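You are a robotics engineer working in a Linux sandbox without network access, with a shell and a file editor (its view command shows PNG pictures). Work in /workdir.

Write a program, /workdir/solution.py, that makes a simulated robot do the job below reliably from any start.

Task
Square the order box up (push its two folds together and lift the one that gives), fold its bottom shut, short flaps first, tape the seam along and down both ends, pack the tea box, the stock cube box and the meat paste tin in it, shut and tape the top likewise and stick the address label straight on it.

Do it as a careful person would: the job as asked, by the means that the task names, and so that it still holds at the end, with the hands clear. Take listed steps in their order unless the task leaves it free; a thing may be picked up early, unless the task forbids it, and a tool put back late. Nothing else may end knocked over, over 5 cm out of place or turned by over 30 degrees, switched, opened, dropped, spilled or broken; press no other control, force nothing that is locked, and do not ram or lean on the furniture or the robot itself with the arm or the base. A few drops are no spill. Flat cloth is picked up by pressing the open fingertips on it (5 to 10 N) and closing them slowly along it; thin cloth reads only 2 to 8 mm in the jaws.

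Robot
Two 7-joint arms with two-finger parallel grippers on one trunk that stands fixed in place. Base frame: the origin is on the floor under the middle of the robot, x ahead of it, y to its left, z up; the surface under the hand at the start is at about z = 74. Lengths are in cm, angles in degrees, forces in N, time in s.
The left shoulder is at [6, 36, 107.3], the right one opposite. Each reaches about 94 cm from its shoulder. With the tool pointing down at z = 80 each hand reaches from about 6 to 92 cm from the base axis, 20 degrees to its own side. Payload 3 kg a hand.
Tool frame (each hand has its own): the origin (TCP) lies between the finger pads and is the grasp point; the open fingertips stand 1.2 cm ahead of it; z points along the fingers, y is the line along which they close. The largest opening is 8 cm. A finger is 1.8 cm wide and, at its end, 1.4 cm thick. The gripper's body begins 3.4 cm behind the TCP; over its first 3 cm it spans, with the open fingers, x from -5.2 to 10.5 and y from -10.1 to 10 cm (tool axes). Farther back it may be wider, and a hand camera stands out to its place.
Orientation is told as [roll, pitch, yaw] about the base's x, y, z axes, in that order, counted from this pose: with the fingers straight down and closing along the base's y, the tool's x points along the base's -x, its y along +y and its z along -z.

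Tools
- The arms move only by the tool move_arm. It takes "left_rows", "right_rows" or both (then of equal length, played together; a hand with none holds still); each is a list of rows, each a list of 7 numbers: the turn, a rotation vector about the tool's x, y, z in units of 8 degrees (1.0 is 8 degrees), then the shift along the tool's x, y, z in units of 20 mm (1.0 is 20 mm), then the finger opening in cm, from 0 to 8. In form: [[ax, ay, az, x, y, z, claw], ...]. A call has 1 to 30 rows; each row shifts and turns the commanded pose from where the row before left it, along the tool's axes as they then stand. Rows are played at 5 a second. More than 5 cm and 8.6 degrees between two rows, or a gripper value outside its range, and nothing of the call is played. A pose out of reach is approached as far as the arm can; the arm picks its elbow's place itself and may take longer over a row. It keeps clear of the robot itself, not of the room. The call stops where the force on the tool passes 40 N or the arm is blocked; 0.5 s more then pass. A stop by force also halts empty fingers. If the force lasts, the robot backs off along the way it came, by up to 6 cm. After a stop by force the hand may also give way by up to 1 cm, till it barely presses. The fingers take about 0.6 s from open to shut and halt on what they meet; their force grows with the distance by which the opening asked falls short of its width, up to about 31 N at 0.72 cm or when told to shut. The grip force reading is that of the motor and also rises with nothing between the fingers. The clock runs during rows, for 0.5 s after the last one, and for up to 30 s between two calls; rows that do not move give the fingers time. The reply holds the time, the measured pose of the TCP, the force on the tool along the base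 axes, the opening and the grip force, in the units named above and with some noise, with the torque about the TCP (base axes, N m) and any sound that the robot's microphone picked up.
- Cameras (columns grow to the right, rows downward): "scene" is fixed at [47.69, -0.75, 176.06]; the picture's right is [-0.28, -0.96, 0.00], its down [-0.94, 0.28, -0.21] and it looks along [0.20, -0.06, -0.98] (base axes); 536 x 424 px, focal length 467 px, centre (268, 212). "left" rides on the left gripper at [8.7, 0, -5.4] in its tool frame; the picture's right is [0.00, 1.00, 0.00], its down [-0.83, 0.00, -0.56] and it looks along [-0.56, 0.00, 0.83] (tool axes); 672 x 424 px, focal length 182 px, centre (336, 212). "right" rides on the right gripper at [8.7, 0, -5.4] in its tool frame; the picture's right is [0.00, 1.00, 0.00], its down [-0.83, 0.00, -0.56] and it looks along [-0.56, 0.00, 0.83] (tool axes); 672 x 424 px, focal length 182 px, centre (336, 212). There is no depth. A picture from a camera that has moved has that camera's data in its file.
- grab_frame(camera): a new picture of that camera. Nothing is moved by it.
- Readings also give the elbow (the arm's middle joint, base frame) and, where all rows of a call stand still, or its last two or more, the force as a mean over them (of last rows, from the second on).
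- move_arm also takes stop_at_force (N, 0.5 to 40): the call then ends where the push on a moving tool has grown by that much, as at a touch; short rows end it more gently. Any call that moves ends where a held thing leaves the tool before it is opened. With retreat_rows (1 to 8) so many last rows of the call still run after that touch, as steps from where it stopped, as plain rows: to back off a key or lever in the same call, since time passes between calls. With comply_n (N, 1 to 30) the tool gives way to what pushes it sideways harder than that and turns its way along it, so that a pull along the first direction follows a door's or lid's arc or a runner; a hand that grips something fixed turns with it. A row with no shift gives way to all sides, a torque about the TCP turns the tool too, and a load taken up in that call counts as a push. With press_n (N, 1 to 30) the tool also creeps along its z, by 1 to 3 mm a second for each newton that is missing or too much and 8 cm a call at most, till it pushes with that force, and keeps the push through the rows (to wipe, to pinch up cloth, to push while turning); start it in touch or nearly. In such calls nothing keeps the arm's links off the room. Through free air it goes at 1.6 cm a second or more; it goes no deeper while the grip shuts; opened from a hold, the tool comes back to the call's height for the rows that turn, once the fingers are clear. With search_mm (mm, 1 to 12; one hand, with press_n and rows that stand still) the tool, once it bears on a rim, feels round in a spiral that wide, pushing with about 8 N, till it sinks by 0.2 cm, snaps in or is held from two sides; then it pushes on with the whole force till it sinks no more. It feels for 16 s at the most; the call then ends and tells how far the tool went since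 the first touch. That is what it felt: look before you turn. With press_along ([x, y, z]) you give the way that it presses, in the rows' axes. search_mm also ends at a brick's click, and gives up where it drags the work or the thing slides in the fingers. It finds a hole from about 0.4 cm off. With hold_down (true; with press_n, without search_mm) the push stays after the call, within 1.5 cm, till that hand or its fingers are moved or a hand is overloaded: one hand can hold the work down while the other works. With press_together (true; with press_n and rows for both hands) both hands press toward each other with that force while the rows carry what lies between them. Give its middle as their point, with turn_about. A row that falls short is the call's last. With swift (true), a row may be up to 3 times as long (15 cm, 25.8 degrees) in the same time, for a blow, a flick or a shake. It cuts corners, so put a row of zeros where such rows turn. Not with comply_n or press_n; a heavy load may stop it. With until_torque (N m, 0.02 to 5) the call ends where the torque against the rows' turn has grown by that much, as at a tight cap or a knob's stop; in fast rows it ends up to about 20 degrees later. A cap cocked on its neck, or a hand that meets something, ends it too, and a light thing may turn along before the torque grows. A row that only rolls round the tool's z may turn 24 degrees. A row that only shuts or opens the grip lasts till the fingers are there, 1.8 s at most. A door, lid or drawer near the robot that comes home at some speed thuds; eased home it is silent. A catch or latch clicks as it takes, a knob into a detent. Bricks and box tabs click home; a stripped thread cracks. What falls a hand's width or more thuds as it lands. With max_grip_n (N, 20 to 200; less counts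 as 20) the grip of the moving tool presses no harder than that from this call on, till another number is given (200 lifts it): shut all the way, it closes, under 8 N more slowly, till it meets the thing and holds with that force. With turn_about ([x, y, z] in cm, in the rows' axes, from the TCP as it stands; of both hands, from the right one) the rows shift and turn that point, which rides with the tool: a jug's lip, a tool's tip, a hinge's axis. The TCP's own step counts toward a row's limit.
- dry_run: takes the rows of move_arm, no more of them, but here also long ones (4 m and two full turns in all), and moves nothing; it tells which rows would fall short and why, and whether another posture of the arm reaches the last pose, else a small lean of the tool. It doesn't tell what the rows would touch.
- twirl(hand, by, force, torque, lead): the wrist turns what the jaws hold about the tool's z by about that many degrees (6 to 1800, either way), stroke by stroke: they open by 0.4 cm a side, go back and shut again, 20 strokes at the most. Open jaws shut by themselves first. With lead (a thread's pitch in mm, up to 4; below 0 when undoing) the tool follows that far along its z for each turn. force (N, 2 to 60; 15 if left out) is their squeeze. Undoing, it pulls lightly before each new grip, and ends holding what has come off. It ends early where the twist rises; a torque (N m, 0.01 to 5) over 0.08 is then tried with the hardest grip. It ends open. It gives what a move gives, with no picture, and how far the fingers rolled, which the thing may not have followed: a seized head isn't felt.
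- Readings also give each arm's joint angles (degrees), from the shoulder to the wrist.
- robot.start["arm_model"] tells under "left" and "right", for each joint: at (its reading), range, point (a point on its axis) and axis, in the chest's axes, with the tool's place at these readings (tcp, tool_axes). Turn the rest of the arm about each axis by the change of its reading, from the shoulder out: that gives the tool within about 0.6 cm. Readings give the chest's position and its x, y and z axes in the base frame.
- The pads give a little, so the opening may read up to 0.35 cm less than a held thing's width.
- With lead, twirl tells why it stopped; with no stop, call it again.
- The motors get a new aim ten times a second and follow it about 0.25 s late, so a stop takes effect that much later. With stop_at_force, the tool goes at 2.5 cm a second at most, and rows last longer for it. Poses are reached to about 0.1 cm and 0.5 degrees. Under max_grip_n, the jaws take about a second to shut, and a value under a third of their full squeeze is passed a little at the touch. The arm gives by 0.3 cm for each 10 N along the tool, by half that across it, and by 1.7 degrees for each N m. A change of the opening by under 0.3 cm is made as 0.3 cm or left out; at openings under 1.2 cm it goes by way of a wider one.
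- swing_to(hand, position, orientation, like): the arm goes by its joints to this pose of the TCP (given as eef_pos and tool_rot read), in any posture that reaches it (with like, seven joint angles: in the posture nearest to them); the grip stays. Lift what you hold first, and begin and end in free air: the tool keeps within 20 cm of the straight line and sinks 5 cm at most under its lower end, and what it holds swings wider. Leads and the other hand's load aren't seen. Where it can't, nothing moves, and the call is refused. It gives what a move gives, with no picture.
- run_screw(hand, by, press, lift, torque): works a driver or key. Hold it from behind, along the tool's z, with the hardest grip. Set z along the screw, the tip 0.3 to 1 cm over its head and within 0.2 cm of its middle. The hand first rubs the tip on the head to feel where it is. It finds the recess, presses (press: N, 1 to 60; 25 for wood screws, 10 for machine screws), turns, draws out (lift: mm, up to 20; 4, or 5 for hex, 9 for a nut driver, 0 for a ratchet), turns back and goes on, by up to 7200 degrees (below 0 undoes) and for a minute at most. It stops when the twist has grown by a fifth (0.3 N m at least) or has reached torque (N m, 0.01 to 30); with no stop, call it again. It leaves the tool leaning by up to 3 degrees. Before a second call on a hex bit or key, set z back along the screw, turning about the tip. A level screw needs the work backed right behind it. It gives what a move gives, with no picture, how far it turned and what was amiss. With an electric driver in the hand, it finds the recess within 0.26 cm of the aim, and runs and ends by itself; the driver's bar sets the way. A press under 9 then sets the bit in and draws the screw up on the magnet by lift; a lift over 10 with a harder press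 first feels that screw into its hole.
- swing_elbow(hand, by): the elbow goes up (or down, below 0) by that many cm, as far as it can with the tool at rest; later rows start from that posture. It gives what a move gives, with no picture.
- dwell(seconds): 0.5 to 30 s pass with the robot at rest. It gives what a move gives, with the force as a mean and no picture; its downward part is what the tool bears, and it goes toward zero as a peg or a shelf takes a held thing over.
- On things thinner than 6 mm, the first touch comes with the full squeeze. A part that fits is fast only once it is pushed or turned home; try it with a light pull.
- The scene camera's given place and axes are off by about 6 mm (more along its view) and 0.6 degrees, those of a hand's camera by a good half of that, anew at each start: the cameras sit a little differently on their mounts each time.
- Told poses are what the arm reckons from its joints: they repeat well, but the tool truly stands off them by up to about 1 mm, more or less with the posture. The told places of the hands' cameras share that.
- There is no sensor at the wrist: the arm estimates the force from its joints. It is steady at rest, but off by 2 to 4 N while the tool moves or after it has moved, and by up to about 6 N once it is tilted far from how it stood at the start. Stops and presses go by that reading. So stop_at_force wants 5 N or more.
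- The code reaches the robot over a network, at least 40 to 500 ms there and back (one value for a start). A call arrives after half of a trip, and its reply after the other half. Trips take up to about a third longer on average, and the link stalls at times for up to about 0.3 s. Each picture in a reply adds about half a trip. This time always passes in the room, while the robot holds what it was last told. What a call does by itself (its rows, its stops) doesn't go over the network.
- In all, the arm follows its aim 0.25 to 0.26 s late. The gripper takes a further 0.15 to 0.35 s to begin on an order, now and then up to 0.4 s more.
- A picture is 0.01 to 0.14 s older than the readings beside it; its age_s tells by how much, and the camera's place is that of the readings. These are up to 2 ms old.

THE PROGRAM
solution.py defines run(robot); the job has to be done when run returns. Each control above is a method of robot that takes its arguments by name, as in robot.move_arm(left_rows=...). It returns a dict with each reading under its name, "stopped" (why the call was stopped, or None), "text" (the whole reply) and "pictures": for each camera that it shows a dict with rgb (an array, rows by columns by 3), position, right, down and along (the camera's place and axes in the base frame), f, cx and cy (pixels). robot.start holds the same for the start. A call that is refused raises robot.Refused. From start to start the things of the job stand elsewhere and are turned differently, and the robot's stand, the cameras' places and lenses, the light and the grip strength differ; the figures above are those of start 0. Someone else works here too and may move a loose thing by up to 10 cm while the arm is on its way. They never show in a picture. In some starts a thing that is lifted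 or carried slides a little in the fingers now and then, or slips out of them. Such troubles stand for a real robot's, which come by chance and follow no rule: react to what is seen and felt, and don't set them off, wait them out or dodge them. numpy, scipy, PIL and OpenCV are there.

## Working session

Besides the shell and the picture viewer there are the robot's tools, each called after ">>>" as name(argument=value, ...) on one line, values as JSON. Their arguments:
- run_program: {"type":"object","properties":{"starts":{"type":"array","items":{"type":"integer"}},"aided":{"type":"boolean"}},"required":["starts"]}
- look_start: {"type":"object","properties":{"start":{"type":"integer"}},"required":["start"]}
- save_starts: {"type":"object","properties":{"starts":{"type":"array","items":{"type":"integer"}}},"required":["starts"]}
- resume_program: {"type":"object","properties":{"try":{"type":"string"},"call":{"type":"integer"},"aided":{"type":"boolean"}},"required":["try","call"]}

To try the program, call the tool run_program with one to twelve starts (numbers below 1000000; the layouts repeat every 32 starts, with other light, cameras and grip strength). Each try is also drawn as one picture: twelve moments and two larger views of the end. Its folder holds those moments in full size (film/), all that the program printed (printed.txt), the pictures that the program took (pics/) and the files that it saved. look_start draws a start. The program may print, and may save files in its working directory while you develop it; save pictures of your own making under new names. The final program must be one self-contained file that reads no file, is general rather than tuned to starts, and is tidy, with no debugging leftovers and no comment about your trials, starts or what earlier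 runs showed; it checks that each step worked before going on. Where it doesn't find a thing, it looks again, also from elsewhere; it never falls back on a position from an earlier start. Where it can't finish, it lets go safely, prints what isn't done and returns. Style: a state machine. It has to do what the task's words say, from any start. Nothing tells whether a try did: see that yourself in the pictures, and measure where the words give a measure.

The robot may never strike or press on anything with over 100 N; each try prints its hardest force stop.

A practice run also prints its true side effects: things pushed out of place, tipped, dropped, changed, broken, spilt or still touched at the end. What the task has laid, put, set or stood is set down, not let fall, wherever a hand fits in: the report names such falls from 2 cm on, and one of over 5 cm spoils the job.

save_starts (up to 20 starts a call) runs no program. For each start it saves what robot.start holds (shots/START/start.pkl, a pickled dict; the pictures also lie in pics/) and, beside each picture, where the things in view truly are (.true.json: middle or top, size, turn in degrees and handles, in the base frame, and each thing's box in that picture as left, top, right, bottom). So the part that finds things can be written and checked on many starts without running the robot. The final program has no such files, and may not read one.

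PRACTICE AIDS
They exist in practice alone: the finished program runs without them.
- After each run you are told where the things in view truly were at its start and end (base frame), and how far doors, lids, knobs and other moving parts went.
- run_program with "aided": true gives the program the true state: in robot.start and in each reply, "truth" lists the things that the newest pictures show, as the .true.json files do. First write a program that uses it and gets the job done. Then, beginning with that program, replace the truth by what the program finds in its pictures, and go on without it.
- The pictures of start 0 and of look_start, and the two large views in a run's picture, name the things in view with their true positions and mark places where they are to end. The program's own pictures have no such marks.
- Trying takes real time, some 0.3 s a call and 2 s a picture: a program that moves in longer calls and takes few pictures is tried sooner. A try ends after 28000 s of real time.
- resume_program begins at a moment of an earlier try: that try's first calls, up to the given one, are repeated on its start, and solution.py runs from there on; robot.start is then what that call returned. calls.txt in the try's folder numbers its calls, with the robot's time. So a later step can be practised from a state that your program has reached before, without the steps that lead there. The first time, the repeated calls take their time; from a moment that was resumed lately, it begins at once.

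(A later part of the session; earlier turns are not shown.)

```bash
cd /workdir; sed -n 420,800p src/c_job.py
```

```text
        check(arms.go('right', *map(pinch, np.linspace(0, 1, 13)[1:]), step=1.5), 'the box met something')
        arms.grip('right', 4)
        arms.go('right', pinch(1, 8))
        arms.travel([{'right': pinch(0.3, 12)}])
        self.box = goal
        box = self.find_box(*shapes)
        check(box.distance(goal) < 3 and abs(box.yaw - goal.yaw) < 7, 'the box did not follow the hand')
        return box

    def fold_short_flaps(self):
        """Bend both short flaps far into the box, so that they spring back only to level."""
        arms, hinge = self.arms, self.deck - 0.62
        if self.upright:
            box = self.slide_box(replace(self.bench, yaw=-38), 'open', 'short flaps shut')
        else:
            box = self.find_box('open', 'lying', 'short flaps shut')
            self.done.add('square the box up')

        def hands(angle, radius, gap=0.0, up=0.0):
            poses = {}
            for hand, side in SIDE.items():
                out = -side * box.along
                aside = side * box.across if box.yaw > -55 else -box.across
                lean = rot(np.cross(Z, out), -15 * ramp(angle, 50, 0))
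                tool_axes = lean @ axes(-Z, aside * cosd(28) + out * sind(28))
                inner = -np.sign(tool_axes[:, 1] @ out)
                tip = (0.9 * ramp(angle, 70, 100), inner * (5.4 - 1.4 * ramp(angle, 70, 100)), 1.2)
                flap, face = Z * cosd(angle) - out * sind(angle), out * cosd(angle) + Z * sind(angle)
                point = box.point(up=hinge + up) + LENGTH / 2 * out + 2 * aside + radius * flap + (BOARD + gap) * face
                poses[hand] = placing(tip, point, tool_axes)
            return poses

        def fold(angles):
            return [hands(angle, np.interp(angle, (0, 90, 128, 135), (7, 5, 4, 3.8))) for angle in angles]

        arms.travel([hands(0, 7, 1.8, 5)], claw=8)
        check(arms.move([hands(0, 7, 1.8)], step=0.5, stop_at_force=10), 'a finger came down on a flap')
        check(arms.move(fold(range(0, 121, 10)), step=1) or arms.move(fold((105, 120)), step=0.5, stop_at_force=14),
              'the short flaps jammed')
        for angle in range(130, 171, 10):
            if not arms.move(fold((angle - 5, angle)), step=0.4, stop_at_force=14):
                break
        arms.move([dict(arms.aim)] * 10)
        arms.move([hands(back, 4.2) for back in range(angle - 20, 69, -10)], step=1)
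        self.rise(self.deck + 14)
        return 'fold_long_flaps'

    def on_long_flap(self, hand, angle, gap=0.0, up=0.0):
        """The fingertips against the outside of the long flap on the hand's own side."""
        out = SIDE[hand] * self.box.across
        flap, face = Z * cosd(angle) - out * sind(angle), out * cosd(angle) + Z * sind(angle)
        point = (self.box.point(0, SIDE[hand] * WIDTH / 2, self.deck - 0.27 + up)
                 + max(3.75, 6 - angle / 40) * flap + (BOARD + gap) * face)
        tip = np.interp(angle, (55, 75), (-0.9, 0.9)), 0, 1.2
        return placing(tip, point, rot(np.cross(Z, out), 25) @ axes(-Z, out))

    def fold_long_flaps(self):
        arms = self.arms
        self.slide_box(self.bench, 'short flaps shut', 'open', 'long flaps ajar')

        def hands(angle, gap=0.0, up=0.0):
            return {hand: self.on_long_flap(hand, angle, gap, up) for hand in SIDE}

        arms.travel([hands(0, 3, 8)], claw=5)
        arms.move([hands(0, 1.5)], step=2)
        if not arms.move([hands(angle) for angle in range(0, 61, 10)], step=1, stop_at_force=15):
            arms.move([hands(0, 1.5), hands(0, 3, 10)], step=2)
            self.fold_over_short_flap()
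        arms.move([hands(angle) for angle in (70, 80, 90, 98)], step=1)
        arms.move([hands(angle) for angle in range(80, 19, -10)], step=1)
        arms.move([hands(20, 3, 10)])
        return 'tape'

    def fold_over_short_flap(self):
        """Where the goods kept the near short flap from being creased flat, it blocks the long ones.

        The left hand lays its fingers on it and steadies the box while the right hand starts its flap.
        """
        arms, box, flap = self.arms, self.box, self.on_long_flap

        def holding(back, up, lean=58):
            return placing((0.9, 0, -1.3), box.point(-HALF_LENGTH - back, 0, self.deck - 0.3 + up),
                           rot(box.across, -lean) @ axes(-Z, -box.along))

        arms.travel([{'left': holding(4, 16, 20)}, {'left': holding(1, 8)}, {'left': holding(0, 4)}], claw=3)
        unloaded = arms.force('left')
        arms.go('left', holding(0, -0.3), step=0.5, stop_at_force=14)
        arms.bear_down('left', 18, unloaded)
        arms.go('right', flap('right', 0, 1.5), step=2)
        check(arms.go('right', *[flap('right', angle) for angle in range(0, 61, 10)], step=1, stop_at_force=20),
              'the right long flap jammed')
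        arms.go('left', holding(0, 1), holding(5, 3), holding(6, 16, 20), step=2)
        arms.travel([{'left': flap('left', 0, 8, 12)}, {'left': flap('left', 0, 3, 8)}], claw=5)
        arms.go('left', flap('left', 0, 1.5), step=2)
        both = [{'left': flap('left', angle), 'right': flap('right', 60 + angle / 6)} for angle in range(0, 61, 10)]
        check(arms.move(both, step=1, stop_at_force=20), 'the left long flap jammed')

    # ---- taping

    def tape(self):
        self.find_thing('tape gun')
        self.find_box('long flaps ajar', 'short flaps shut', 'shut')
        self.done.add(f'fold the {self.end} shut')
        self.lay_strip()
        return 'inspect_tape'

    def inspect_tape(self):
        self.find_thing('tape gun')
        box = self.find_box('shut', 'long flaps ajar')
        views = self.cameras.look(*SIDE)
        self.arms.cruise([{'left': (box.point(-HALF_LENGTH - 13, 5, self.deck + up), pointing_down(box.yaw, 25))}
                          for up in (17, 10)])
        views += self.cameras.look('left')
        self.rise(self.deck + 17, 'left')
        if see_tape(views, box, self.deck):
            self.done.add(f'tape the {self.end}')
        elif self.strips[self.end] < 3:
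            self.lay_strip()
            raise Setback('the seam needed another strip of tape')
        return 'tidy_gun'

    def tidy_gun(self):
        """See that the tape gun lies where it was taken from. The job does not wait long for that."""
        onward = 'take_label' if self.upright else 'turn_upright'
        if self.visits[self.stage('tidy_gun')] == self.VISITS:
            return onward
        gun, home = self.find_thing('tape gun'), self.gun_home
        if not home or not gun.fallen and gun.distance(home) < 2 and abs(wrap(gun.yaw - home.yaw)) < 10:
            self.gun_home = None
            return onward
        self.take_gun()
        try:
            if gun.fallen:
                self.present_gun()
        finally:
            self.return_gun()
        return 'tidy_gun'

    def lay_strip(self):
        self.take_gun()
        try:
            self.present_gun()
            self.hold_flaps()
            self.start_tape()
            self.run_tape()
            self.strips[self.end] += 1
        finally:
            self.return_gun()
        self.rise(self.deck + 12, 'left')

    def on_flaps(self, box, up):
        return placing((0.9, 0, 1.2), box.point(-9, 0, self.deck + up), rot(box.across, -12) @ axes(-Z, -box.along))

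    def hold_flaps(self):
        """The left hand holds both long flaps down near the robot's end."""
        self.arms.travel([{'left': self.on_flaps(self.box, 10)}], claw=8)
        unloaded = self.arms.force('left')
        check(self.arms.go('left', self.on_flaps(self.box, -0.2), step=1) and self.arms.bear_down('left', 22, unloaded),
              'the long flaps could not be held down')

    def draw_box(self, goal):
        """Slide the box with the fingertips on its long flaps."""
        self.park('right')
        self.hold_flaps()
        depth = self.arms.aim['left'][0][2] - self.on_flaps(self.box, 0)[0][2]
        self.arms.go('left', *[self.on_flaps(self.box.toward(goal, share), depth) for share in (0.25, 0.5, 0.75, 1)],
                     step=0.6, turn=2)
        self.box = goal

    def hold_edge(self):
        """The left hand moves out of the gun's way and holds the box by its left edge."""
        arms, box = self.arms, self.box

        def pose(across, up):
            return placing((-0.9, 0, 1.2), box.point(2, across, self.deck + up),
                           axes(-box.across * sind(55) - Z * cosd(55), Z))

        position, tool_axes = arms.aim['left']
        aside = position + 8 * Z + 24 * box.across
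        arms.go('left', (position + 5 * Z, tool_axes), (aside, axes(-Z, -box.along)), step=3)
        arms.travel([{'left': p} for p in ((aside, axes(-Z, -box.across)), pose(15, 4), pose(7.6, 1.2))], claw=6)
        unloaded = arms.force('left')
        arms.go('left', pose(7.6, -0.2), step=0.4)
        arms.bear_down('left', 20, unloaded)

    def gun_grip(self, gun, up=0.0):
        shift, turn = self.gun_slip
        return placing(shift, gun.point(up=HANDLE_HEIGHT + up), axes(-Z, -gun.along) @ turn.T)

    @property
    def roller(self):
        shift, turn = self.gun_slip
        return shift + turn @ ROLLER

    def gun_pose(self, along, up, tilt=0.0, across=0.0, twist=0.0):
        """The roller at that place from the middle of the box's upper end, the gun tilted toward the robot.

        With twist, the hand rolls on against the handle and so urges the roller toward the robot.
        """
        box = self.box
        position, tool_axes = placing(self.roller, box.point(along, across, self.deck + up),
                                      rot(box.across, -tilt) @ axes(box.across, Z) @ self.gun_slip[1].T)
        return position, rot(box.across, twist) @ tool_axes

    def allow_for_creep(self, length):
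        """The gun has slid that far out of the jaws."""
        shift, turn = self.gun_slip
        self.gun_slip = shift - length * turn @ X, turn

    def holds_gun(self):
        return abs(self.arms.width('right') - HANDLE_WIDTH) < 0.4

    def can_take_gun(self, gun, margin=-0.5, ignored=()):
        pose = gun.point(-PLATE_OVERHANG * gun.fallen, 0, HANDLE_HEIGHT), pointing_down(gun.yaw)
        return (spare_reach('right', pose) > 1.5 + margin
                and self.room_by_box(hand_outline('right', pose, 5), 'tape gun', *ignored, box=self.bench) > margin)

    def free_gun(self):
        """Slide the gun to where the hand can take it. If the box is in the way of that, slide the box aside."""
        shift = next(self.drags('tape gun', self.can_take_gun), None)
        check(shift is not None, 'there is no room to take the tape gun')
        if self.touch('tape gun', shift, self.box):
            self.drag('tape gun', shift)
            return
        places = [Spot(self.bench.x - back, self.bench.y + aside, self.bench.yaw + turn)
                  for back, aside, turn in product((0, 3, 6), range(-15, 16, 3), (-20, 0, 20))
                  if not back or self.bench.x - back > self.table_edge + 11]
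        for box in sorted(places, key=lambda box: box.distance(self.box) + abs(box.yaw - self.box.yaw) / 5):
            if self.box_can_go(box) and self.touch('tape gun', shift, box, margin=1.5):
                self.draw_box(box)
                return
        raise Setback('there is no room to slide the tape gun')

    def take_gun(self):
        """With the box on its bench, take the gun from wherever it lies and bring it over its own place."""
        arms, gun, self.gun_slip = self.arms, self.things['tape gun'], NO_SLIP
        if not self.can_take_gun(gun):
            self.gun_home = self.gun_home or gun
            self.free_gun()
            raise Setback('the tape gun did not lie where the hand could take it')
        if self.box.distance(self.bench) > 3.5 or abs(self.box.yaw - self.bench.yaw) > 10:
            self.draw_box(self.bench)
            raise Setback('the box had to be slid back to its place')
        # From any other side than the right it has to pass over the flaps, and its nose may droop.
        approach, lift = (22, 18) if gun.y < self.box.y - 22 else (self.deck + 12, self.deck + 21)
        if gun.y > self.box.y - 12:
            self.park('left')
        for up, back, shares in ((approach, 6, (0.5, 1)), (12, 2, (1,))):
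            above = gun.point(-back, 0, HANDLE_HEIGHT + up)
            arms.travel([{'right': (above, pointing_down(gun.yaw * share))} for share in shares], claw=8)
            self.look_closely('right', 'tape gun')
            gun = self.things['tape gun']
        if gun.fallen:
            self.gun_slip = -PLATE_OVERHANG * X, np.eye(3)
        arms.travel([{'right': self.gun_grip(gun, 6)}], claw=5, stop_at_force=15)
        check(arms.go('right', self.gun_grip(gun), step=0.5, stop_at_force=10), 'the hand came down on the tape gun')
        arms.grip('right', 0, max_grip_n=200)
        check(self.holds_gun(), 'the jaws missed the tape gun')
        self.handled.add('tape gun')
        self.gun_home = self.gun_home or gun
        arms.go('right', *[self.gun_grip(gun.toward(self.gun_home, share), lift) for share in (0, 0.5, 1)], step=2.5)

    def beside_box(self):
        """Where the gun hangs on its way between its place and the box."""
        return self.box.point(4, -28, 29), axes(self.box.across, Z)

    def present_gun(self):
        """Hang the gun beyond the far end. Its weight can turn it in the jaws, so the left hand looks how it sits."""
        arms, gun = self.arms, self.things['tape gun']
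        check(self.holds_gun(), 'the tape gun slipped from the jaws')
        arms.travel([{'right': self.beside_box()}], step=2.5, turn=6)
        if gun.fallen:
            self.right_gun(turn_over=True)
        else:
            arms.travel([{'right': self.gun_pose(16.5, -2, 0, -15)}], step=2.5, turn=6)
        for last in (False, True):
            arms.travel([{'right': self.gun_pose(16.5, -2)}], step=2.5, turn=6)
            arms.travel([{'left': (self.box.point(-6, 4, self.deck + 29), pointing_down(self.box.yaw, 45))}])
            self.gun_slip = see_gun_slip(self.cameras.look('left'), arms.pose('right')) or self.gun_slip
            check(self.gun_slip[0][0] > -2.5, 'the tape gun has slid down in the jaws')
            if last or self.gun_slip[1][0, 2] < sind(6):
                return
            self.right_gun()

    def right_gun(self, turn_over=False):
        """Hang the gun to the left of the box, where the left fingertips push it back into line with the jaws."""
        arms, box, shift = self.arms, self.box, self.gun_slip[0]
        hanging = box.point(0, 19, 36), axes(box.across, Z)
        high = shifted(hanging, (self.deck - 7) * Z)
        aside = box.point(0, 42, 36), pointing_down(box.yaw)

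        def pushing(gap):
            return placing((0, 0, 1.2), hanging[0] + hanging[1] @ (shift + (-9, 0, 2.5 + gap)), axes(-box.across, Z))

        arms.travel([{'left': aside}, {'left': pushing(13)}], claw=1)
        self.rise(self.deck + 29, 'right')
        arms.travel([{'right': high}, {'right': hanging}], step=2.5)
        arms.go('left', pushing(6), step=2.5)
        arms.go('left', pushing(0), step=0.5, stop_at_force=10)
        arms.travel([{'left': pushing(13)}, {'left': aside}])
        self.gun_slip = shift, np.eye(3)
        if turn_over:
            self.turn_gun_over(hanging)
            arms.travel([{'left': aside}])
        arms.travel([{'right': high}, {'right': self.gun_pose(16.5, 11.5)}], step=2.5)

    def turn_gun_over(self, hanging):
        """The left hand takes the handle's end and turns the hanging gun half round; the right one takes it back."""
        arms, box = self.arms, self.box

        def at_end(up, swing=-90, across=0.0):
            return hanging[0] + (10 - PLATE_OVERHANG + up) * Z + across * box.across, pointing_down(box.yaw + swing)

        def hand_over(giver, taker):
            check(abs(arms.grip(taker, 0, max_grip_n=200) - HANDLE_WIDTH) < 0.4, 'the jaws missed the tape gun')
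            arms.grip(giver, 6)

        arms.travel([{'left': at_end(6, across=14)}, {'left': at_end(6)}], claw=6)
        check(arms.go('left', at_end(0), step=0.5, stop_at_force=10), 'the hand came down on the tape gun')
        hand_over('right', 'left')
        arms.go('right', shifted(hanging, -14 * box.across), step=2)
        arms.go('left', at_end(0, 0), at_end(0, 90), turn=5)
        hanging = shifted(hanging, -PLATE_OVERHANG * Z)
        arms.go('right', shifted(hanging, -14 * box.across), shifted(hanging, -5 * box.across), hanging, step=1.5)
        hand_over('left', 'right')
        arms.go('left', at_end(6, 90), at_end(6, 90, 14), step=2)
        self.gun_slip = NO_SLIP

    def roll(self, *points, **options):
        """Take the roller through points as gun_pose has them. Returns whether tape was heard coming off the roll."""
        self.arms.go('right', *[self.gun_pose(*point) for point in points], pivot=self.roller, **options)
        check(self.arms.width('right') > 1, 'the tape gun slipped from the jaws')
        return 'rip' in self.arms.heard

    def start_tape(self):
        """Press the tape onto the far end and roll it up to the edge.

        The gun pries a weak grip open, but the grip stiffens the farther the handle twists in it.
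        """
        wall, tilt = HALF_LENGTH + ROLLER_RADIUS - 1.1, 7
        for twist in np.interp(self.arms.grip_force('right'), (20, 28), (13, 0)) + np.array([0, 5, 10]):
            self.roll((15, -1, tilt), (15, -TAIL, tilt), step=1.5, turn=4)
            taken = self.roll((wall, -TAIL, tilt), (wall, -TAIL, tilt, 0, twist), (wall, 2.4 - TAIL, tilt, 0, twist),
                              step=0.4, turn=3)
            self.allow_for_creep(0.04 * twist)
            if taken:
                self.roll((wall, -0.4, tilt, 0, twist), (wall, -0.4, tilt), step=0.4, turn=3)
                self.roll((wall, 1.0, tilt), (wall, 1.6, tilt), (11.3, 1.9, 10), step=0.3)
                return
            self.roll((wall, 2.4 - TAIL, tilt), (15, 2.4 - TAIL, tilt), step=0.5, turn=3)
        raise Setback('the tape did not take on the far end')

    def run_tape(self):
        """Roll the tape along the seam and down the near end, and cut it."""
        arms, box, roll = self.arms, self.box, self.roll

        def roller_at():
            position, tool_axes = arms.aim['right']
            offset = position + tool_axes @ self.roller - box.point(up=self.deck)
            return offset @ box.along, offset[2]

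        level = ROLLER_RADIUS - 0.2
        roll((11.3, 1.6, 10))
        arms.bear_down('right', 9, arms.force('right'))
        self.allow_for_creep(roller_at()[1] - level)
        roll((7.5, level, 16), step=0.5)
        self.hold_edge()
        roll((-10, level, 18), step=0.7)
        roll((-11, level, 40), (-11.5, level - 0.25, 60), (-12.2, level - 0.35, 78), step=0.4, turn=5)
        # No tape comes off while the roller is caught on the edge. Then it has to go round it more widely.
        for out in (-14.8, -15.8, -16.8):
            roll((-13.5, 0.6, 78), (out, 0.2, 78), (out, -0.9, 78), step=0.3)
            to_wall = arms.pressing('right', box.along, 5, arms.force('right'))
            roll(*[(out, -0.9, 78)] * round(-6 * (out + 12.8)), **to_wall)
            arms.sync('right')
            wall = min(roller_at()[0], -11.5)
            if roll((wall + 0.15, -1.5, 78), (wall + 0.33, -TAIL, 78), step=0.5):
                break
        # The blade cuts when the gun is tilted up. In a weak grip it sags, and so forces the jaws a little apart.
        for closer, up, tilt in CUTTING:
            sag = min(np.degrees((arms.width('right') - HANDLE_WIDTH) / FINGER_WIDTH), 10)
```

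```bash
cd /workdir; sed -n 800,1140p src/c_job.py
```

```text
            sag = min(np.degrees((arms.width('right') - HANDLE_WIDTH) / FINGER_WIDTH), 10)
            roll((wall + closer, up - TAIL, tilt, 0, -sag), step=0.5, turn=3)
            if 'snap' in arms.heard:
                break
        roll((wall - 5, -TAIL, 41), step=1)
        roll((wall - 5, 0, 41), (wall - 5, 0, 10, -24), step=2.5, turn=6)

    def return_gun(self):
        """Lay the gun in its place, for as long as it stays in the jaws."""
        arms, home = self.arms, self.gun_home

        def held():
            return arms.width('right') > 1

        way = [self.beside_box(), self.gun_grip(home, 18)]
        if held() and (arms.pose('right')[0] - self.box.centre) @ self.box.across > -15:
            self.rise(self.deck + 29, 'right')
            way[0] = shifted(way[0], self.deck * Z)
        if held() and not arms.go('right', *way, step=2.5, turn=6) and held():
            with suppress(arms.robot.Refused):
                arms.swing('right', way[-1])
        if held():
            arms.sync('right')
            arms.go('right', self.gun_grip(home, 1.5), step=1.5)
        if held():
            arms.go('right', self.gun_grip(home, -0.2), step=0.3, stop_at_force=7)
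            self.things['tape gun'] = home
        arms.grip('right', 5)
        self.rise(24, 'right')

    # ---- packing

    def packing_spot(self, bench=None):
        """In line with the right arm, the open box leaves room for its wrist between the flaps."""
        bench = bench or self.bench
        return replace(bench, yaw=bearing(bench.centre - SHOULDER['right']) - 10)

    def turn_upright(self):
        """Clamp the box by its long walls and turn it over, resting it on its end half way."""
        arms, box = self.arms, self.find_box('shut')
        first_hold, last_hold, off_centre = 13.2, 9.0, 3.0
        clamp = Clamp(box.moved(-off_centre), HALF_WIDTH, first_hold, rolls=(-35, -35), gap=2)
        arms.travel([clamp.but(height=28, gap=5).poses()], claw=4.5)
        check(arms.move([clamp.poses()], step=2), 'a hand met something beside the box')
        unloaded = arms.squeeze(box.across)
        clamp = self.tighten(clamp.but(gap=-0.4), unloaded)
        clamp = self.quarter_turn(clamp, unloaded, self.bench, HALF_LENGTH + off_centre)

        clamp = clamp.but(spot=self.bench.moved(self.deck - first_hold - last_hold), height=HALF_LENGTH + off_centre,
                          rolls=(-90, -90))
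        arms.travel([clamp.but(turn=turn).poses() for turn in (75, 0)])
        unloaded = arms.squeeze(box.across)
        clamp = self.tighten(clamp.but(turn=0, gap=-0.4), unloaded)
        self.leave(self.quarter_turn(clamp, unloaded, self.packing_spot().moved(off_centre), last_hold))
        self.box, self.upright = self.packing_spot(), True
        return 'pack'

    def pack(self):
        name = next(name for name in STOWAGE if name not in self.packed)
        self.slide_box(self.packing_spot(), 'open')
        if name not in self.handled or not self.lies_in_box(name):
            self.find_thing(name)
            if self.make_room(name):
                return 'pack'
            self.carry(name, *self.pick(name))
            check(self.lies_in_box(name), f'the {name} is not in the box')
        self.packed.add(name)
        del self.things[name]
        if len(self.packed) < len(STOWAGE):
            return 'pack'
        self.done.add('pack the goods')
        self.bench = self.choose_bench()
        return 'fold_short_flaps'

    def lies_in_box(self, name):
        box, hand = self.box, STOWAGE[name].hand
        for along, across in ((0, -3 * SIDE[hand]), (-4, -8 * SIDE[hand])):
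            self.arms.travel([{hand: (box.point(along, across, 27), pointing_down(box.yaw - 90 * SIDE[hand]))}])
            if see_in_box(*self.cameras.look(hand), name, box):
                return True
        return False

    def grips(self, name, spot, margin=0.4, ignored=(), box=None):
        """The ways to take one of the goods from that spot, the best first, as (swing, pose)."""
        stowage = STOWAGE[name]
        easy = bearing(spot.centre - SHOULDER[stowage.hand]) - 30 * SIDE[stowage.hand]
        ways = []
        for turn in range(0, 360, 20 if stowage.tilt else 180):
            swing = easy + wrap(spot.yaw + turn - easy)
            pose = (spot.point(up=stowage.grip_height) + stowage.overhang * heading(swing),
                    pointing_down(swing, stowage.tilt))
            if abs(swing - easy) < 125 and spare_reach(stowage.hand, pose) > margin + 0.5:
                outline = hand_outline(stowage.hand, pose, min(8, GOODS[name][1] + 2.4))
                room = self.room_by_box(outline, name, *ignored, box=box) - min(self.bumps[name] // 2, 2)
                if room > margin:
                    ways.append((abs(swing - easy) / 100 - min(room, 2), swing, pose))
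        return [way[1:] for way in sorted(ways, key=lambda way: way[0])]

    def make_room(self, name):
        """If the hand cannot take the thing or stow it, move the box, or else the thing. Returns whether it did."""
        def can_take(box, margin):
            return self.grips(name, self.things[name], margin, box=box)

        def can_stow(box, margin):
            return spare_reach(STOWAGE[name].hand, self.stowed(name, box)) > margin

        if can_take(self.box, 0.4) and can_stow(self.box, 2):
            return False
        boxes = [box for box in map(self.packing_spot, self.benches())
                 if box.distance(self.box) > 3 and can_stow(box, 4) and self.box_can_go(box)]
        better = [box for box in boxes if can_take(box, 1.2)] or ([] if can_stow(self.box, 2) else boxes)
        if better:
            self.bench = replace(min(better, key=self.box.distance), yaw=self.bench.yaw)
            return True
        if can_take(self.box, 0.4):
            return False
        for shift in self.drags(name, partial(self.grips, name)):
            if self.touch(name, shift, self.box):
                self.drag(name, shift)
                return True
        apart = self.things[name].distance
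        farthest = max(boxes, key=apart, default=self.box)
        check(apart(farthest) > apart(self.box) + 2, f'there is no room to take the {name}')
        self.bench = replace(farthest, yaw=self.bench.yaw)
        return True

    def drags(self, name, can_take):
        """The slides that let the hand take the thing, the shortest first; after them those that shove goods."""
        spot = self.things[name]
        corners = np.vstack([footprint(spot.moved(*block[3:]), *block[:2]) for block in blocks_of(name, spot)])
        least, most = min(0, self.table_edge + 6 - corners[:, 0].mean()), max(0, 88 - corners[:, 0].max())
        steps = range(-20, 21, 2)
        shifts = sorted(grid([dx for dx in steps if least <= dx <= most], steps, [0]), key=np.linalg.norm)
        for (shoved, margin), shift in product(product(((), GOODS), (1.5, 0.7)), shifts[1:]):
            if can_take(replace(spot, x=spot.x + shift[0], y=spot.y + shift[1]), margin, shoved):
                rooms = [self.room_by_box(corners + share * shift, name, *shoved) for share in np.linspace(0, 1, 6)]
                if min(rooms) > min(rooms[0], 1) - 0.1:
                    yield shift

    def touch(self, name, shift, box, margin=-0.5):
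        """How to put the fingertips on top of a thing for that slide, as (hand, opening, pose), or None."""
        spot = self.things[name]
        (length, width, height, *middle), *other_blocks = blocks_of(name, spot)
        lead = 1.2 * unit(shift) + spot.along * (unit(shift) @ spot.along) * (length - width) / 2
        top = spot.point(*middle, height) + lead
        hand = 'left' if top[1] > box.y + 4 else 'right'
        ahead = bearing(top - SHOULDER[hand])

        def leaning(tip, toward, lean, swing):
            return placing(tip, top, rot(heading(toward + 90), -lean) @ pointing_down(toward + swing))

        def room(opening, pose):
            return min(3, *(min(spare_reach(hand, at), self.room_by_box(hand_outline(hand, at, opening), name, box=box))
                            for at in (pose, shifted(pose, shift / 2), shifted(pose, shift))))

        ways = [(1, leaning((0.9, 0, 1.2), ahead, lean, -SIDE[hand] * turn))
                for lean, turn in product((10, 14), range(-90, 91, 15))]
        # With open jaws, the edge of the far pad reaches farther. The near finger then hangs beside the thing.
        if max(room(*way) for way in ways) < margin:
            lean, back = min(30, np.degrees(np.arcsin((height - 0.5) / 9.4))), 1.5 if other_blocks else 0
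            poses = [shifted(leaning((0, -4 * side, 1.2), ahead + turn, lean, 90 * side), -back * heading(ahead + turn))
                     for side, turn in product((SIDE[hand], -SIDE[hand]), (0, -15, 15, -30, 30))]
            beside = other_blocks or BLOCKS[name]
            ways = [(8, pose) for pose in poses if clearance(hand_outline(hand, pose, 8), spot, beside) > -0.5]
        best = max(ways, key=lambda way: room(*way), default=None)
        return (hand, *best) if best and room(*best) > margin else None

    def drag(self, name, shift):
        """Slide a thing with the fingertips on its top."""
        arms, spot, touch = self.arms, self.things[name], self.touch(name, shift, self.box)
        check(touch, f'there is no room to slide the {name}')
        hand, opening, pose = touch
        self.park('left' if hand == 'right' else 'right')
        back = unit((SHOULDER[hand] - pose[0]) * (1, 1, 0))
        above = shifted(pose, (self.deck + 11) * Z + 3 * back)
        arms.travel([{hand: shifted(above, 5 * back)}, {hand: above}], claw=opening)
        arms.raise_elbow(hand)
        self.handled.add(name)
        self.slide(hand, pose, shift, 7 if name in GOODS else 14)
        self.things[name] = replace(spot, x=spot.x + shift[0], y=spot.y + shift[1])

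    def holds(self, name):
        """By its width, or by its height if it has fallen on its side."""
        return any(abs(self.arms.width(STOWAGE[name].hand) - size + 0.1) < 0.4 for size in GOODS[name][1:])

    def pick(self, name):
        """Take hold of one of the goods. Returns how, as grips does."""
        arms, hand = self.arms, STOWAGE[name].hand
        ways = self.grips(name, self.things[name])
        check(ways, f'there is no room to take the {name}')
        swing, pose = ways[0]
        arms.travel([{hand: (pose[0] + 26 * Z - 6 * X, pointing_down(swing / 2))}, {hand: shifted(pose, 20 * Z)}])
        arms.raise_elbow(hand)
        arms.travel([{hand: shifted(pose, 11 * Z)}])
        check(self.look_closely(hand, name), f'the {name} has been moved')
        ways = self.grips(name, self.things[name], margin=-0.3)
        check(ways, f'there is no room to take the {name}')
        swing, pose = min(ways, key=lambda way: np.linalg.norm(turn_between(pose[1], way[1][1])))
        arms.travel([{hand: shifted(pose, 4 * Z)}], claw=min(8, GOODS[name][1] + 2.4))
        if not arms.go(hand, pose, step=0.5, stop_at_force=8):
            self.bumps[name] += 1
            raise Setback(f'the hand met something on its way to the {name}')
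        arms.grip(hand, 0, max_grip_n=20)
        self.handled.add(name)
        check(self.holds(name), f'the jaws missed the {name}')
        return swing, pose

    @staticmethod
    def stowed(name, box):
        """The pose that sets the thing on the floor of the box, on the lower edge of the side that it leans to."""
        stowage = STOWAGE[name]
        side, lean = SIDE[stowage.hand], rot(box.across, stowage.lean)
        edge = np.sign(stowage.lean) * GOODS[name][1] / 2 * box.along
        return (box.point(*stowage.place, 2 * BOARD + stowage.spare) + edge
                - lean @ (edge + stowage.overhang * side * box.across - stowage.grip_height * Z),
                lean @ pointing_down(box.yaw - 90 * side, stowage.tilt))

    def carry(self, name, swing, start):
        """Take the thing over the box and stow it; failing that, put it back."""
        arms, box, stowage = self.arms, self.box, STOWAGE[name]
        hand, goal = stowage.hand, self.stowed(name, box)
        final_swing = box.yaw - 90 * SIDE[hand]
        entry = box.point(0.65 * (goal[0] - box.centre) @ box.along, (goal[0] - box.centre) @ box.across, 25), goal[1]
        midway = np.append((start[0] + entry[0])[:2] / 2, TABLE + 26)
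        way = [shifted(start, 8 * Z), shifted(start, (TABLE + 25 - start[0][2]) * Z - 3 * X),
               (midway, pointing_down((swing + final_swing) / 2, stowage.tilt)), entry]
        arms.go(hand, way[0], step=2)
        check(self.holds(name), f'the {name} slipped from the jaws')
        try:
            arms.travel([{hand: pose} for pose in way[1:]], step=3)
            self.stow(name, entry, goal)
        except Setback:
            self.rise(25, hand)
            if self.holds(name):
                arms.go(hand, *way[-2::-1], step=3)
                arms.go(hand, start, step=0.5, stop_at_force=8)
            raise

    def stow(self, name, entry, goal):
        arms, box, stowage = self.arms, self.box, STOWAGE[name]
        hand = stowage.hand
        check(self.holds(name), f'the {name} slipped from the jaws')
        outward = -np.sign(stowage.lean) * box.along if stowage.lean else box.across
        check(arms.go(hand, shifted(entry, -14 * Z), shifted(goal, 4 * Z), step=0.5, stop_at_force=8),
              f'the {name} met the box on its way in')
        # If it lands on a neighbour, it is tried a little farther out.
        for out in (0.4, 0.8):
            if arms.go(hand, shifted(goal, out * outward + 3 * Z), shifted(goal, out * outward + 1.2 * Z),
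                       step=0.3, stop_at_force=6):
                arms.go(hand, shifted(goal, (out - 0.4) * outward), step=0.3, stop_at_force=6)
                break
        check(arms.reading['stopped'] or arms.pose(hand)[0][2] < goal[0][2] + 0.8,
              f'the {name} did not get to the floor of the box')
        arms.grip(hand, arms.width(hand) + 1 + max(stowage.lean, 0) / 12)
        arms.go(hand, shifted(goal, 4 * Z), shifted(entry, -14 * Z), entry, step=1.5)

    # ---- labelling

    def label_spot(self):
        return self.box.moved(0, 4.3)

    @staticmethod
    def at_label(spot, along, up, pitch, ahead):
        """The jaws lie across the spot's line, and the point that far ahead of the TCP is at the place given."""
        fingers = spot.along * cosd(pitch) - Z * sind(pitch)
        return placing((0, 0, ahead), spot.point(along, 0, up), axes(fingers, spot.across))

    def see_label_in_feeder(self, views):
        return see_label(views, self.things['label feeder'].moved(-3), FEEDER_HEIGHT)

    def take_label(self):
        """Lift the end that stands out of the feeder with one finger, pinch it and peel the label off."""
        arms = self.arms
        self.find_box('shut')
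        label = self.seek('label', self.see_label_in_feeder)
        arms.travel([{'left': self.at_label(label, -3.8, 13, 50, 9)}], claw=5)
        label = see_label(self.cameras.look('left'), label, FEEDER_HEIGHT)
        check(label, 'the label is not where it was')
        pose = partial(self.at_label, label)
        check(arms.go('left', pose(-3.8, 7.8, 50, 5), pose(-3.8, 7.8, 50, 1.2), step=0.5, stop_at_force=8),
              'the hand met something at the feeder')
        arms.go('left', pose(-3.1, 8.2, 50, 1.2), pose(-3.1, 9.3, 50, 1.2), step=0.3)
        arms.go('left', pose(-1.9, 7.65, 50, 3.3), step=0.2, claw=2.5)
        arms.grip('left', 0, max_grip_n=200)
        check(arms.go('left', pose(-1.9, 11, 50, 3.3), step=0.4)
              and arms.go('left', pose(-6, self.deck + 11, 50, 3.3), step=1),
              'the label slipped from the jaws', back_to='smooth_label')
        return 'lay_label'

    def lay_label(self):
        """Lay it down far end first. A right fingertip holds that end while the left finger is drawn off the glue."""
        arms, deck, flap = self.arms, self.deck, self.label_spot()
        pose = partial(self.at_label, flap)

        def holding(across, up):
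            return placing((-0.9, -4.7, 1.2), flap.point(4.6, across - 1.5, deck + up), axes(flap.across - Z, Z))

        arms.grip('left', 0, max_grip_n=200)
        arms.travel([{'right': holding(-14, 12)}], claw=8)
        arms.travel([{'left': pose(6.6, deck + 4, 45, 10.9)}], step=3)
        arms.go('left', pose(6.6, deck + 2, 45, 10.9), pose(6.6, deck + 0.8, 45, 10.9), pose(2.2, deck + 1.6, 50, 7.1),
                pose(-1.6, deck + 0.15, 60, 3.3), step=0.4)
        arms.go('right', holding(-5, 2), holding(0, 1.5), step=2)
        unloaded = arms.force('right')
        arms.go('right', holding(0, -0.1), step=0.4)
        arms.bear_down('right', 10, unloaded)
        arms.grip('left', 2.5)
        arms.go('left', pose(-1.6, deck + 0.15, 60, 7.5), step=0.4)
        arms.go('left', pose(-1.6, deck + 2, 60, 16))
        arms.go('right', holding(0, 1.5), holding(-14, 12), step=2.5)
        return 'smooth_label'

    def find_label_on_box(self):
        """If it is neither there nor in the feeder, it still sticks to the finger."""
        self.find_box('shut')
        views = self.cameras.look(*SIDE)
        label = see_label(views, self.label_spot(), self.deck)
        if not label:
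            raise Setback('the label is not on the box',
                          back_to='take_label' if self.see_label_in_feeder(views) else 'lay_label')
        return label

    def smooth_label(self):
        """Rub the label on from its middle outward, by spreading the fingertips on it."""
        arms, label = self.arms, self.find_label_on_box()
        for across in (0.9, -0.9, 2.7, -2.7):
            touch = placing((0, 0, 1.2), label.point(0, across, self.deck), pointing_down(label.yaw - 90))
            arms.travel([{'left': shifted(touch, 1.5 * Z)}])
            arms.grip('left', 0.3)
            unloaded = arms.force('left')
            arms.go('left', shifted(touch, -0.3 * Z), step=0.4)
            arms.bear_down('left', 12, unloaded)
            arms.grip('left', 8)
            arms.go('left', shifted(touch, 1.5 * Z))
        if abs(self.find_label_on_box().yaw - self.box.yaw) < 10:
            self.done.add('stick the label on')
        return None


def run(robot):
    Job(robot).run()
```

```bash
cd /workdir; ls runs/107_start204 runs/107_start204/film runs/107_start204/pics | head -120; cat runs/107_start204/printed.txt; head -60 runs/107_start204/calls.txt | cut -c1-260
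```

```text
runs/107_start204:
calls.txt
film
film.png
pics
printed.txt
solution.py

runs/107_start204/film:
00_0s.png
01_16s.png
02_28s.png
03_55s.png
04_72s.png
05_92s.png
06_104s.png
07_124s.png
08_151s.png
09_181s.png
10_209s.png
11_242s.png

runs/107_start204/pics:
000_left.json
000_left.png
000_right.json
000_right.png
000_scene.json
000_scene.png
002_left.json
002_left.png
003_right.json
003_right.png
005_left.json
005_left.png
006_right.json
006_right.png
009_left.json
009_left.png
010_right.json
010_right.png
013_left.json
013_left.png
014_right.json
014_right.png
016_left.json
016_left.png
017_right.json
017_right.png
019_left.json
019_left.png
021_right.json
021_right.png
023_left.json
023_left.png
024_right.json
024_right.png
027_left.json
027_left.png
028_right.json
028_right.png
030_left.json
030_left.png
031_right.json
031_right.png
033_left.json
033_left.png
034_right.json
034_right.png
037_left.json
037_left.png
038_right.json
038_right.png
040_left.json
040_left.png
041_right.json
041_right.png
043_left.json
043_left.png
044_right.json
044_right.png
047_left.json
047_left.png
048_right.json
048_right.png
062_left.json
062_left.png
063_right.json
063_right.png
065_left.json
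065_left.png
066_right.json
066_right.png
070_left.json
070_left.png
071_right.json
071_right.png
077_left.json
077_left.png
078_right.json
078_right.png
081_left.json
081_left.png
082_right.json
082_right.png
085_left.json
085_left.png
086_right.json
086_right.png
092_left.json
092_left.png
093_right.json
093_right.png
096_left.json
096_left.png
097_right.json
097_right.png
099_left.json
099_left.png
101_right.json
square: the blank jammed
square: the box is not to be seen
square: the box is not to be seen
square: the box is not to be seen
square: the box is not to be seen
square: the box is not to be seen
square: the box is not to be seen
square: the box is not to be seen
square: the box is not to be seen
square: the box is not to be seen
Not done: square the box up, fold the bottom shut, tape the bottom, pack the goods, fold the top shut, tape the top, stick the label on
1 1.8 s move_arm
2 1.9 s grab_frame
3 2.1 s grab_frame
4 4.8 s move_arm
5 4.9 s grab_frame
6 5.2 s grab_frame
7 8.2 s move_arm
8 8.3 s grab_frame
9 8.6 s grab_frame
10 10.9 s move_arm
11 11.0 s grab_frame
12 11.2 s grab_frame
13 13.2 s move_arm
14 13.3 s grab_frame
15 13.6 s grab_frame
16 15.9 s move_arm
17 16.1 s grab_frame
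18 16.4 s grab_frame
19 20.4 s move_arm
20 20.5 s grab_frame
21 20.7 s grab_frame
22 23.0 s move_arm
23 23.1 s grab_frame
24 23.3 s grab_frame
25 25.2 s move_arm
26 25.4 s grab_frame
27 25.6 s grab_frame
28 26.8 s move_arm
29 26.9 s grab_frame
30 27.2 s grab_frame
31 28.1 s move_arm
32 28.3 s grab_frame
33 28.5 s grab_frame
34 30.2 s move_arm
35 30.4 s grab_frame
36 30.6 s grab_frame
37 32.5 s move_arm
38 32.6 s grab_frame
39 33.0 s grab_frame
40 38.2 s move_arm
41 38.3 s grab_frame
42 38.6 s grab_frame
43 40.2 s move_arm
44 44.1 s move_arm
45 48.2 s move_arm
46 54.8 s move_arm
47 59.7 s move_arm
48 61.1 s move_arm
49 62.5 s move_arm
50 64.0 s move_arm
51 67.0 s move_arm
52 67.1 s grab_frame
53 67.3 s grab_frame
54 71.8 s move_arm
55 71.9 s grab_frame
56 72.1 s grab_frame
57 77.5 s move_arm
58 77.7 s grab_frame
59 77.9 s grab_frame
60 82.6 s move_arm
```

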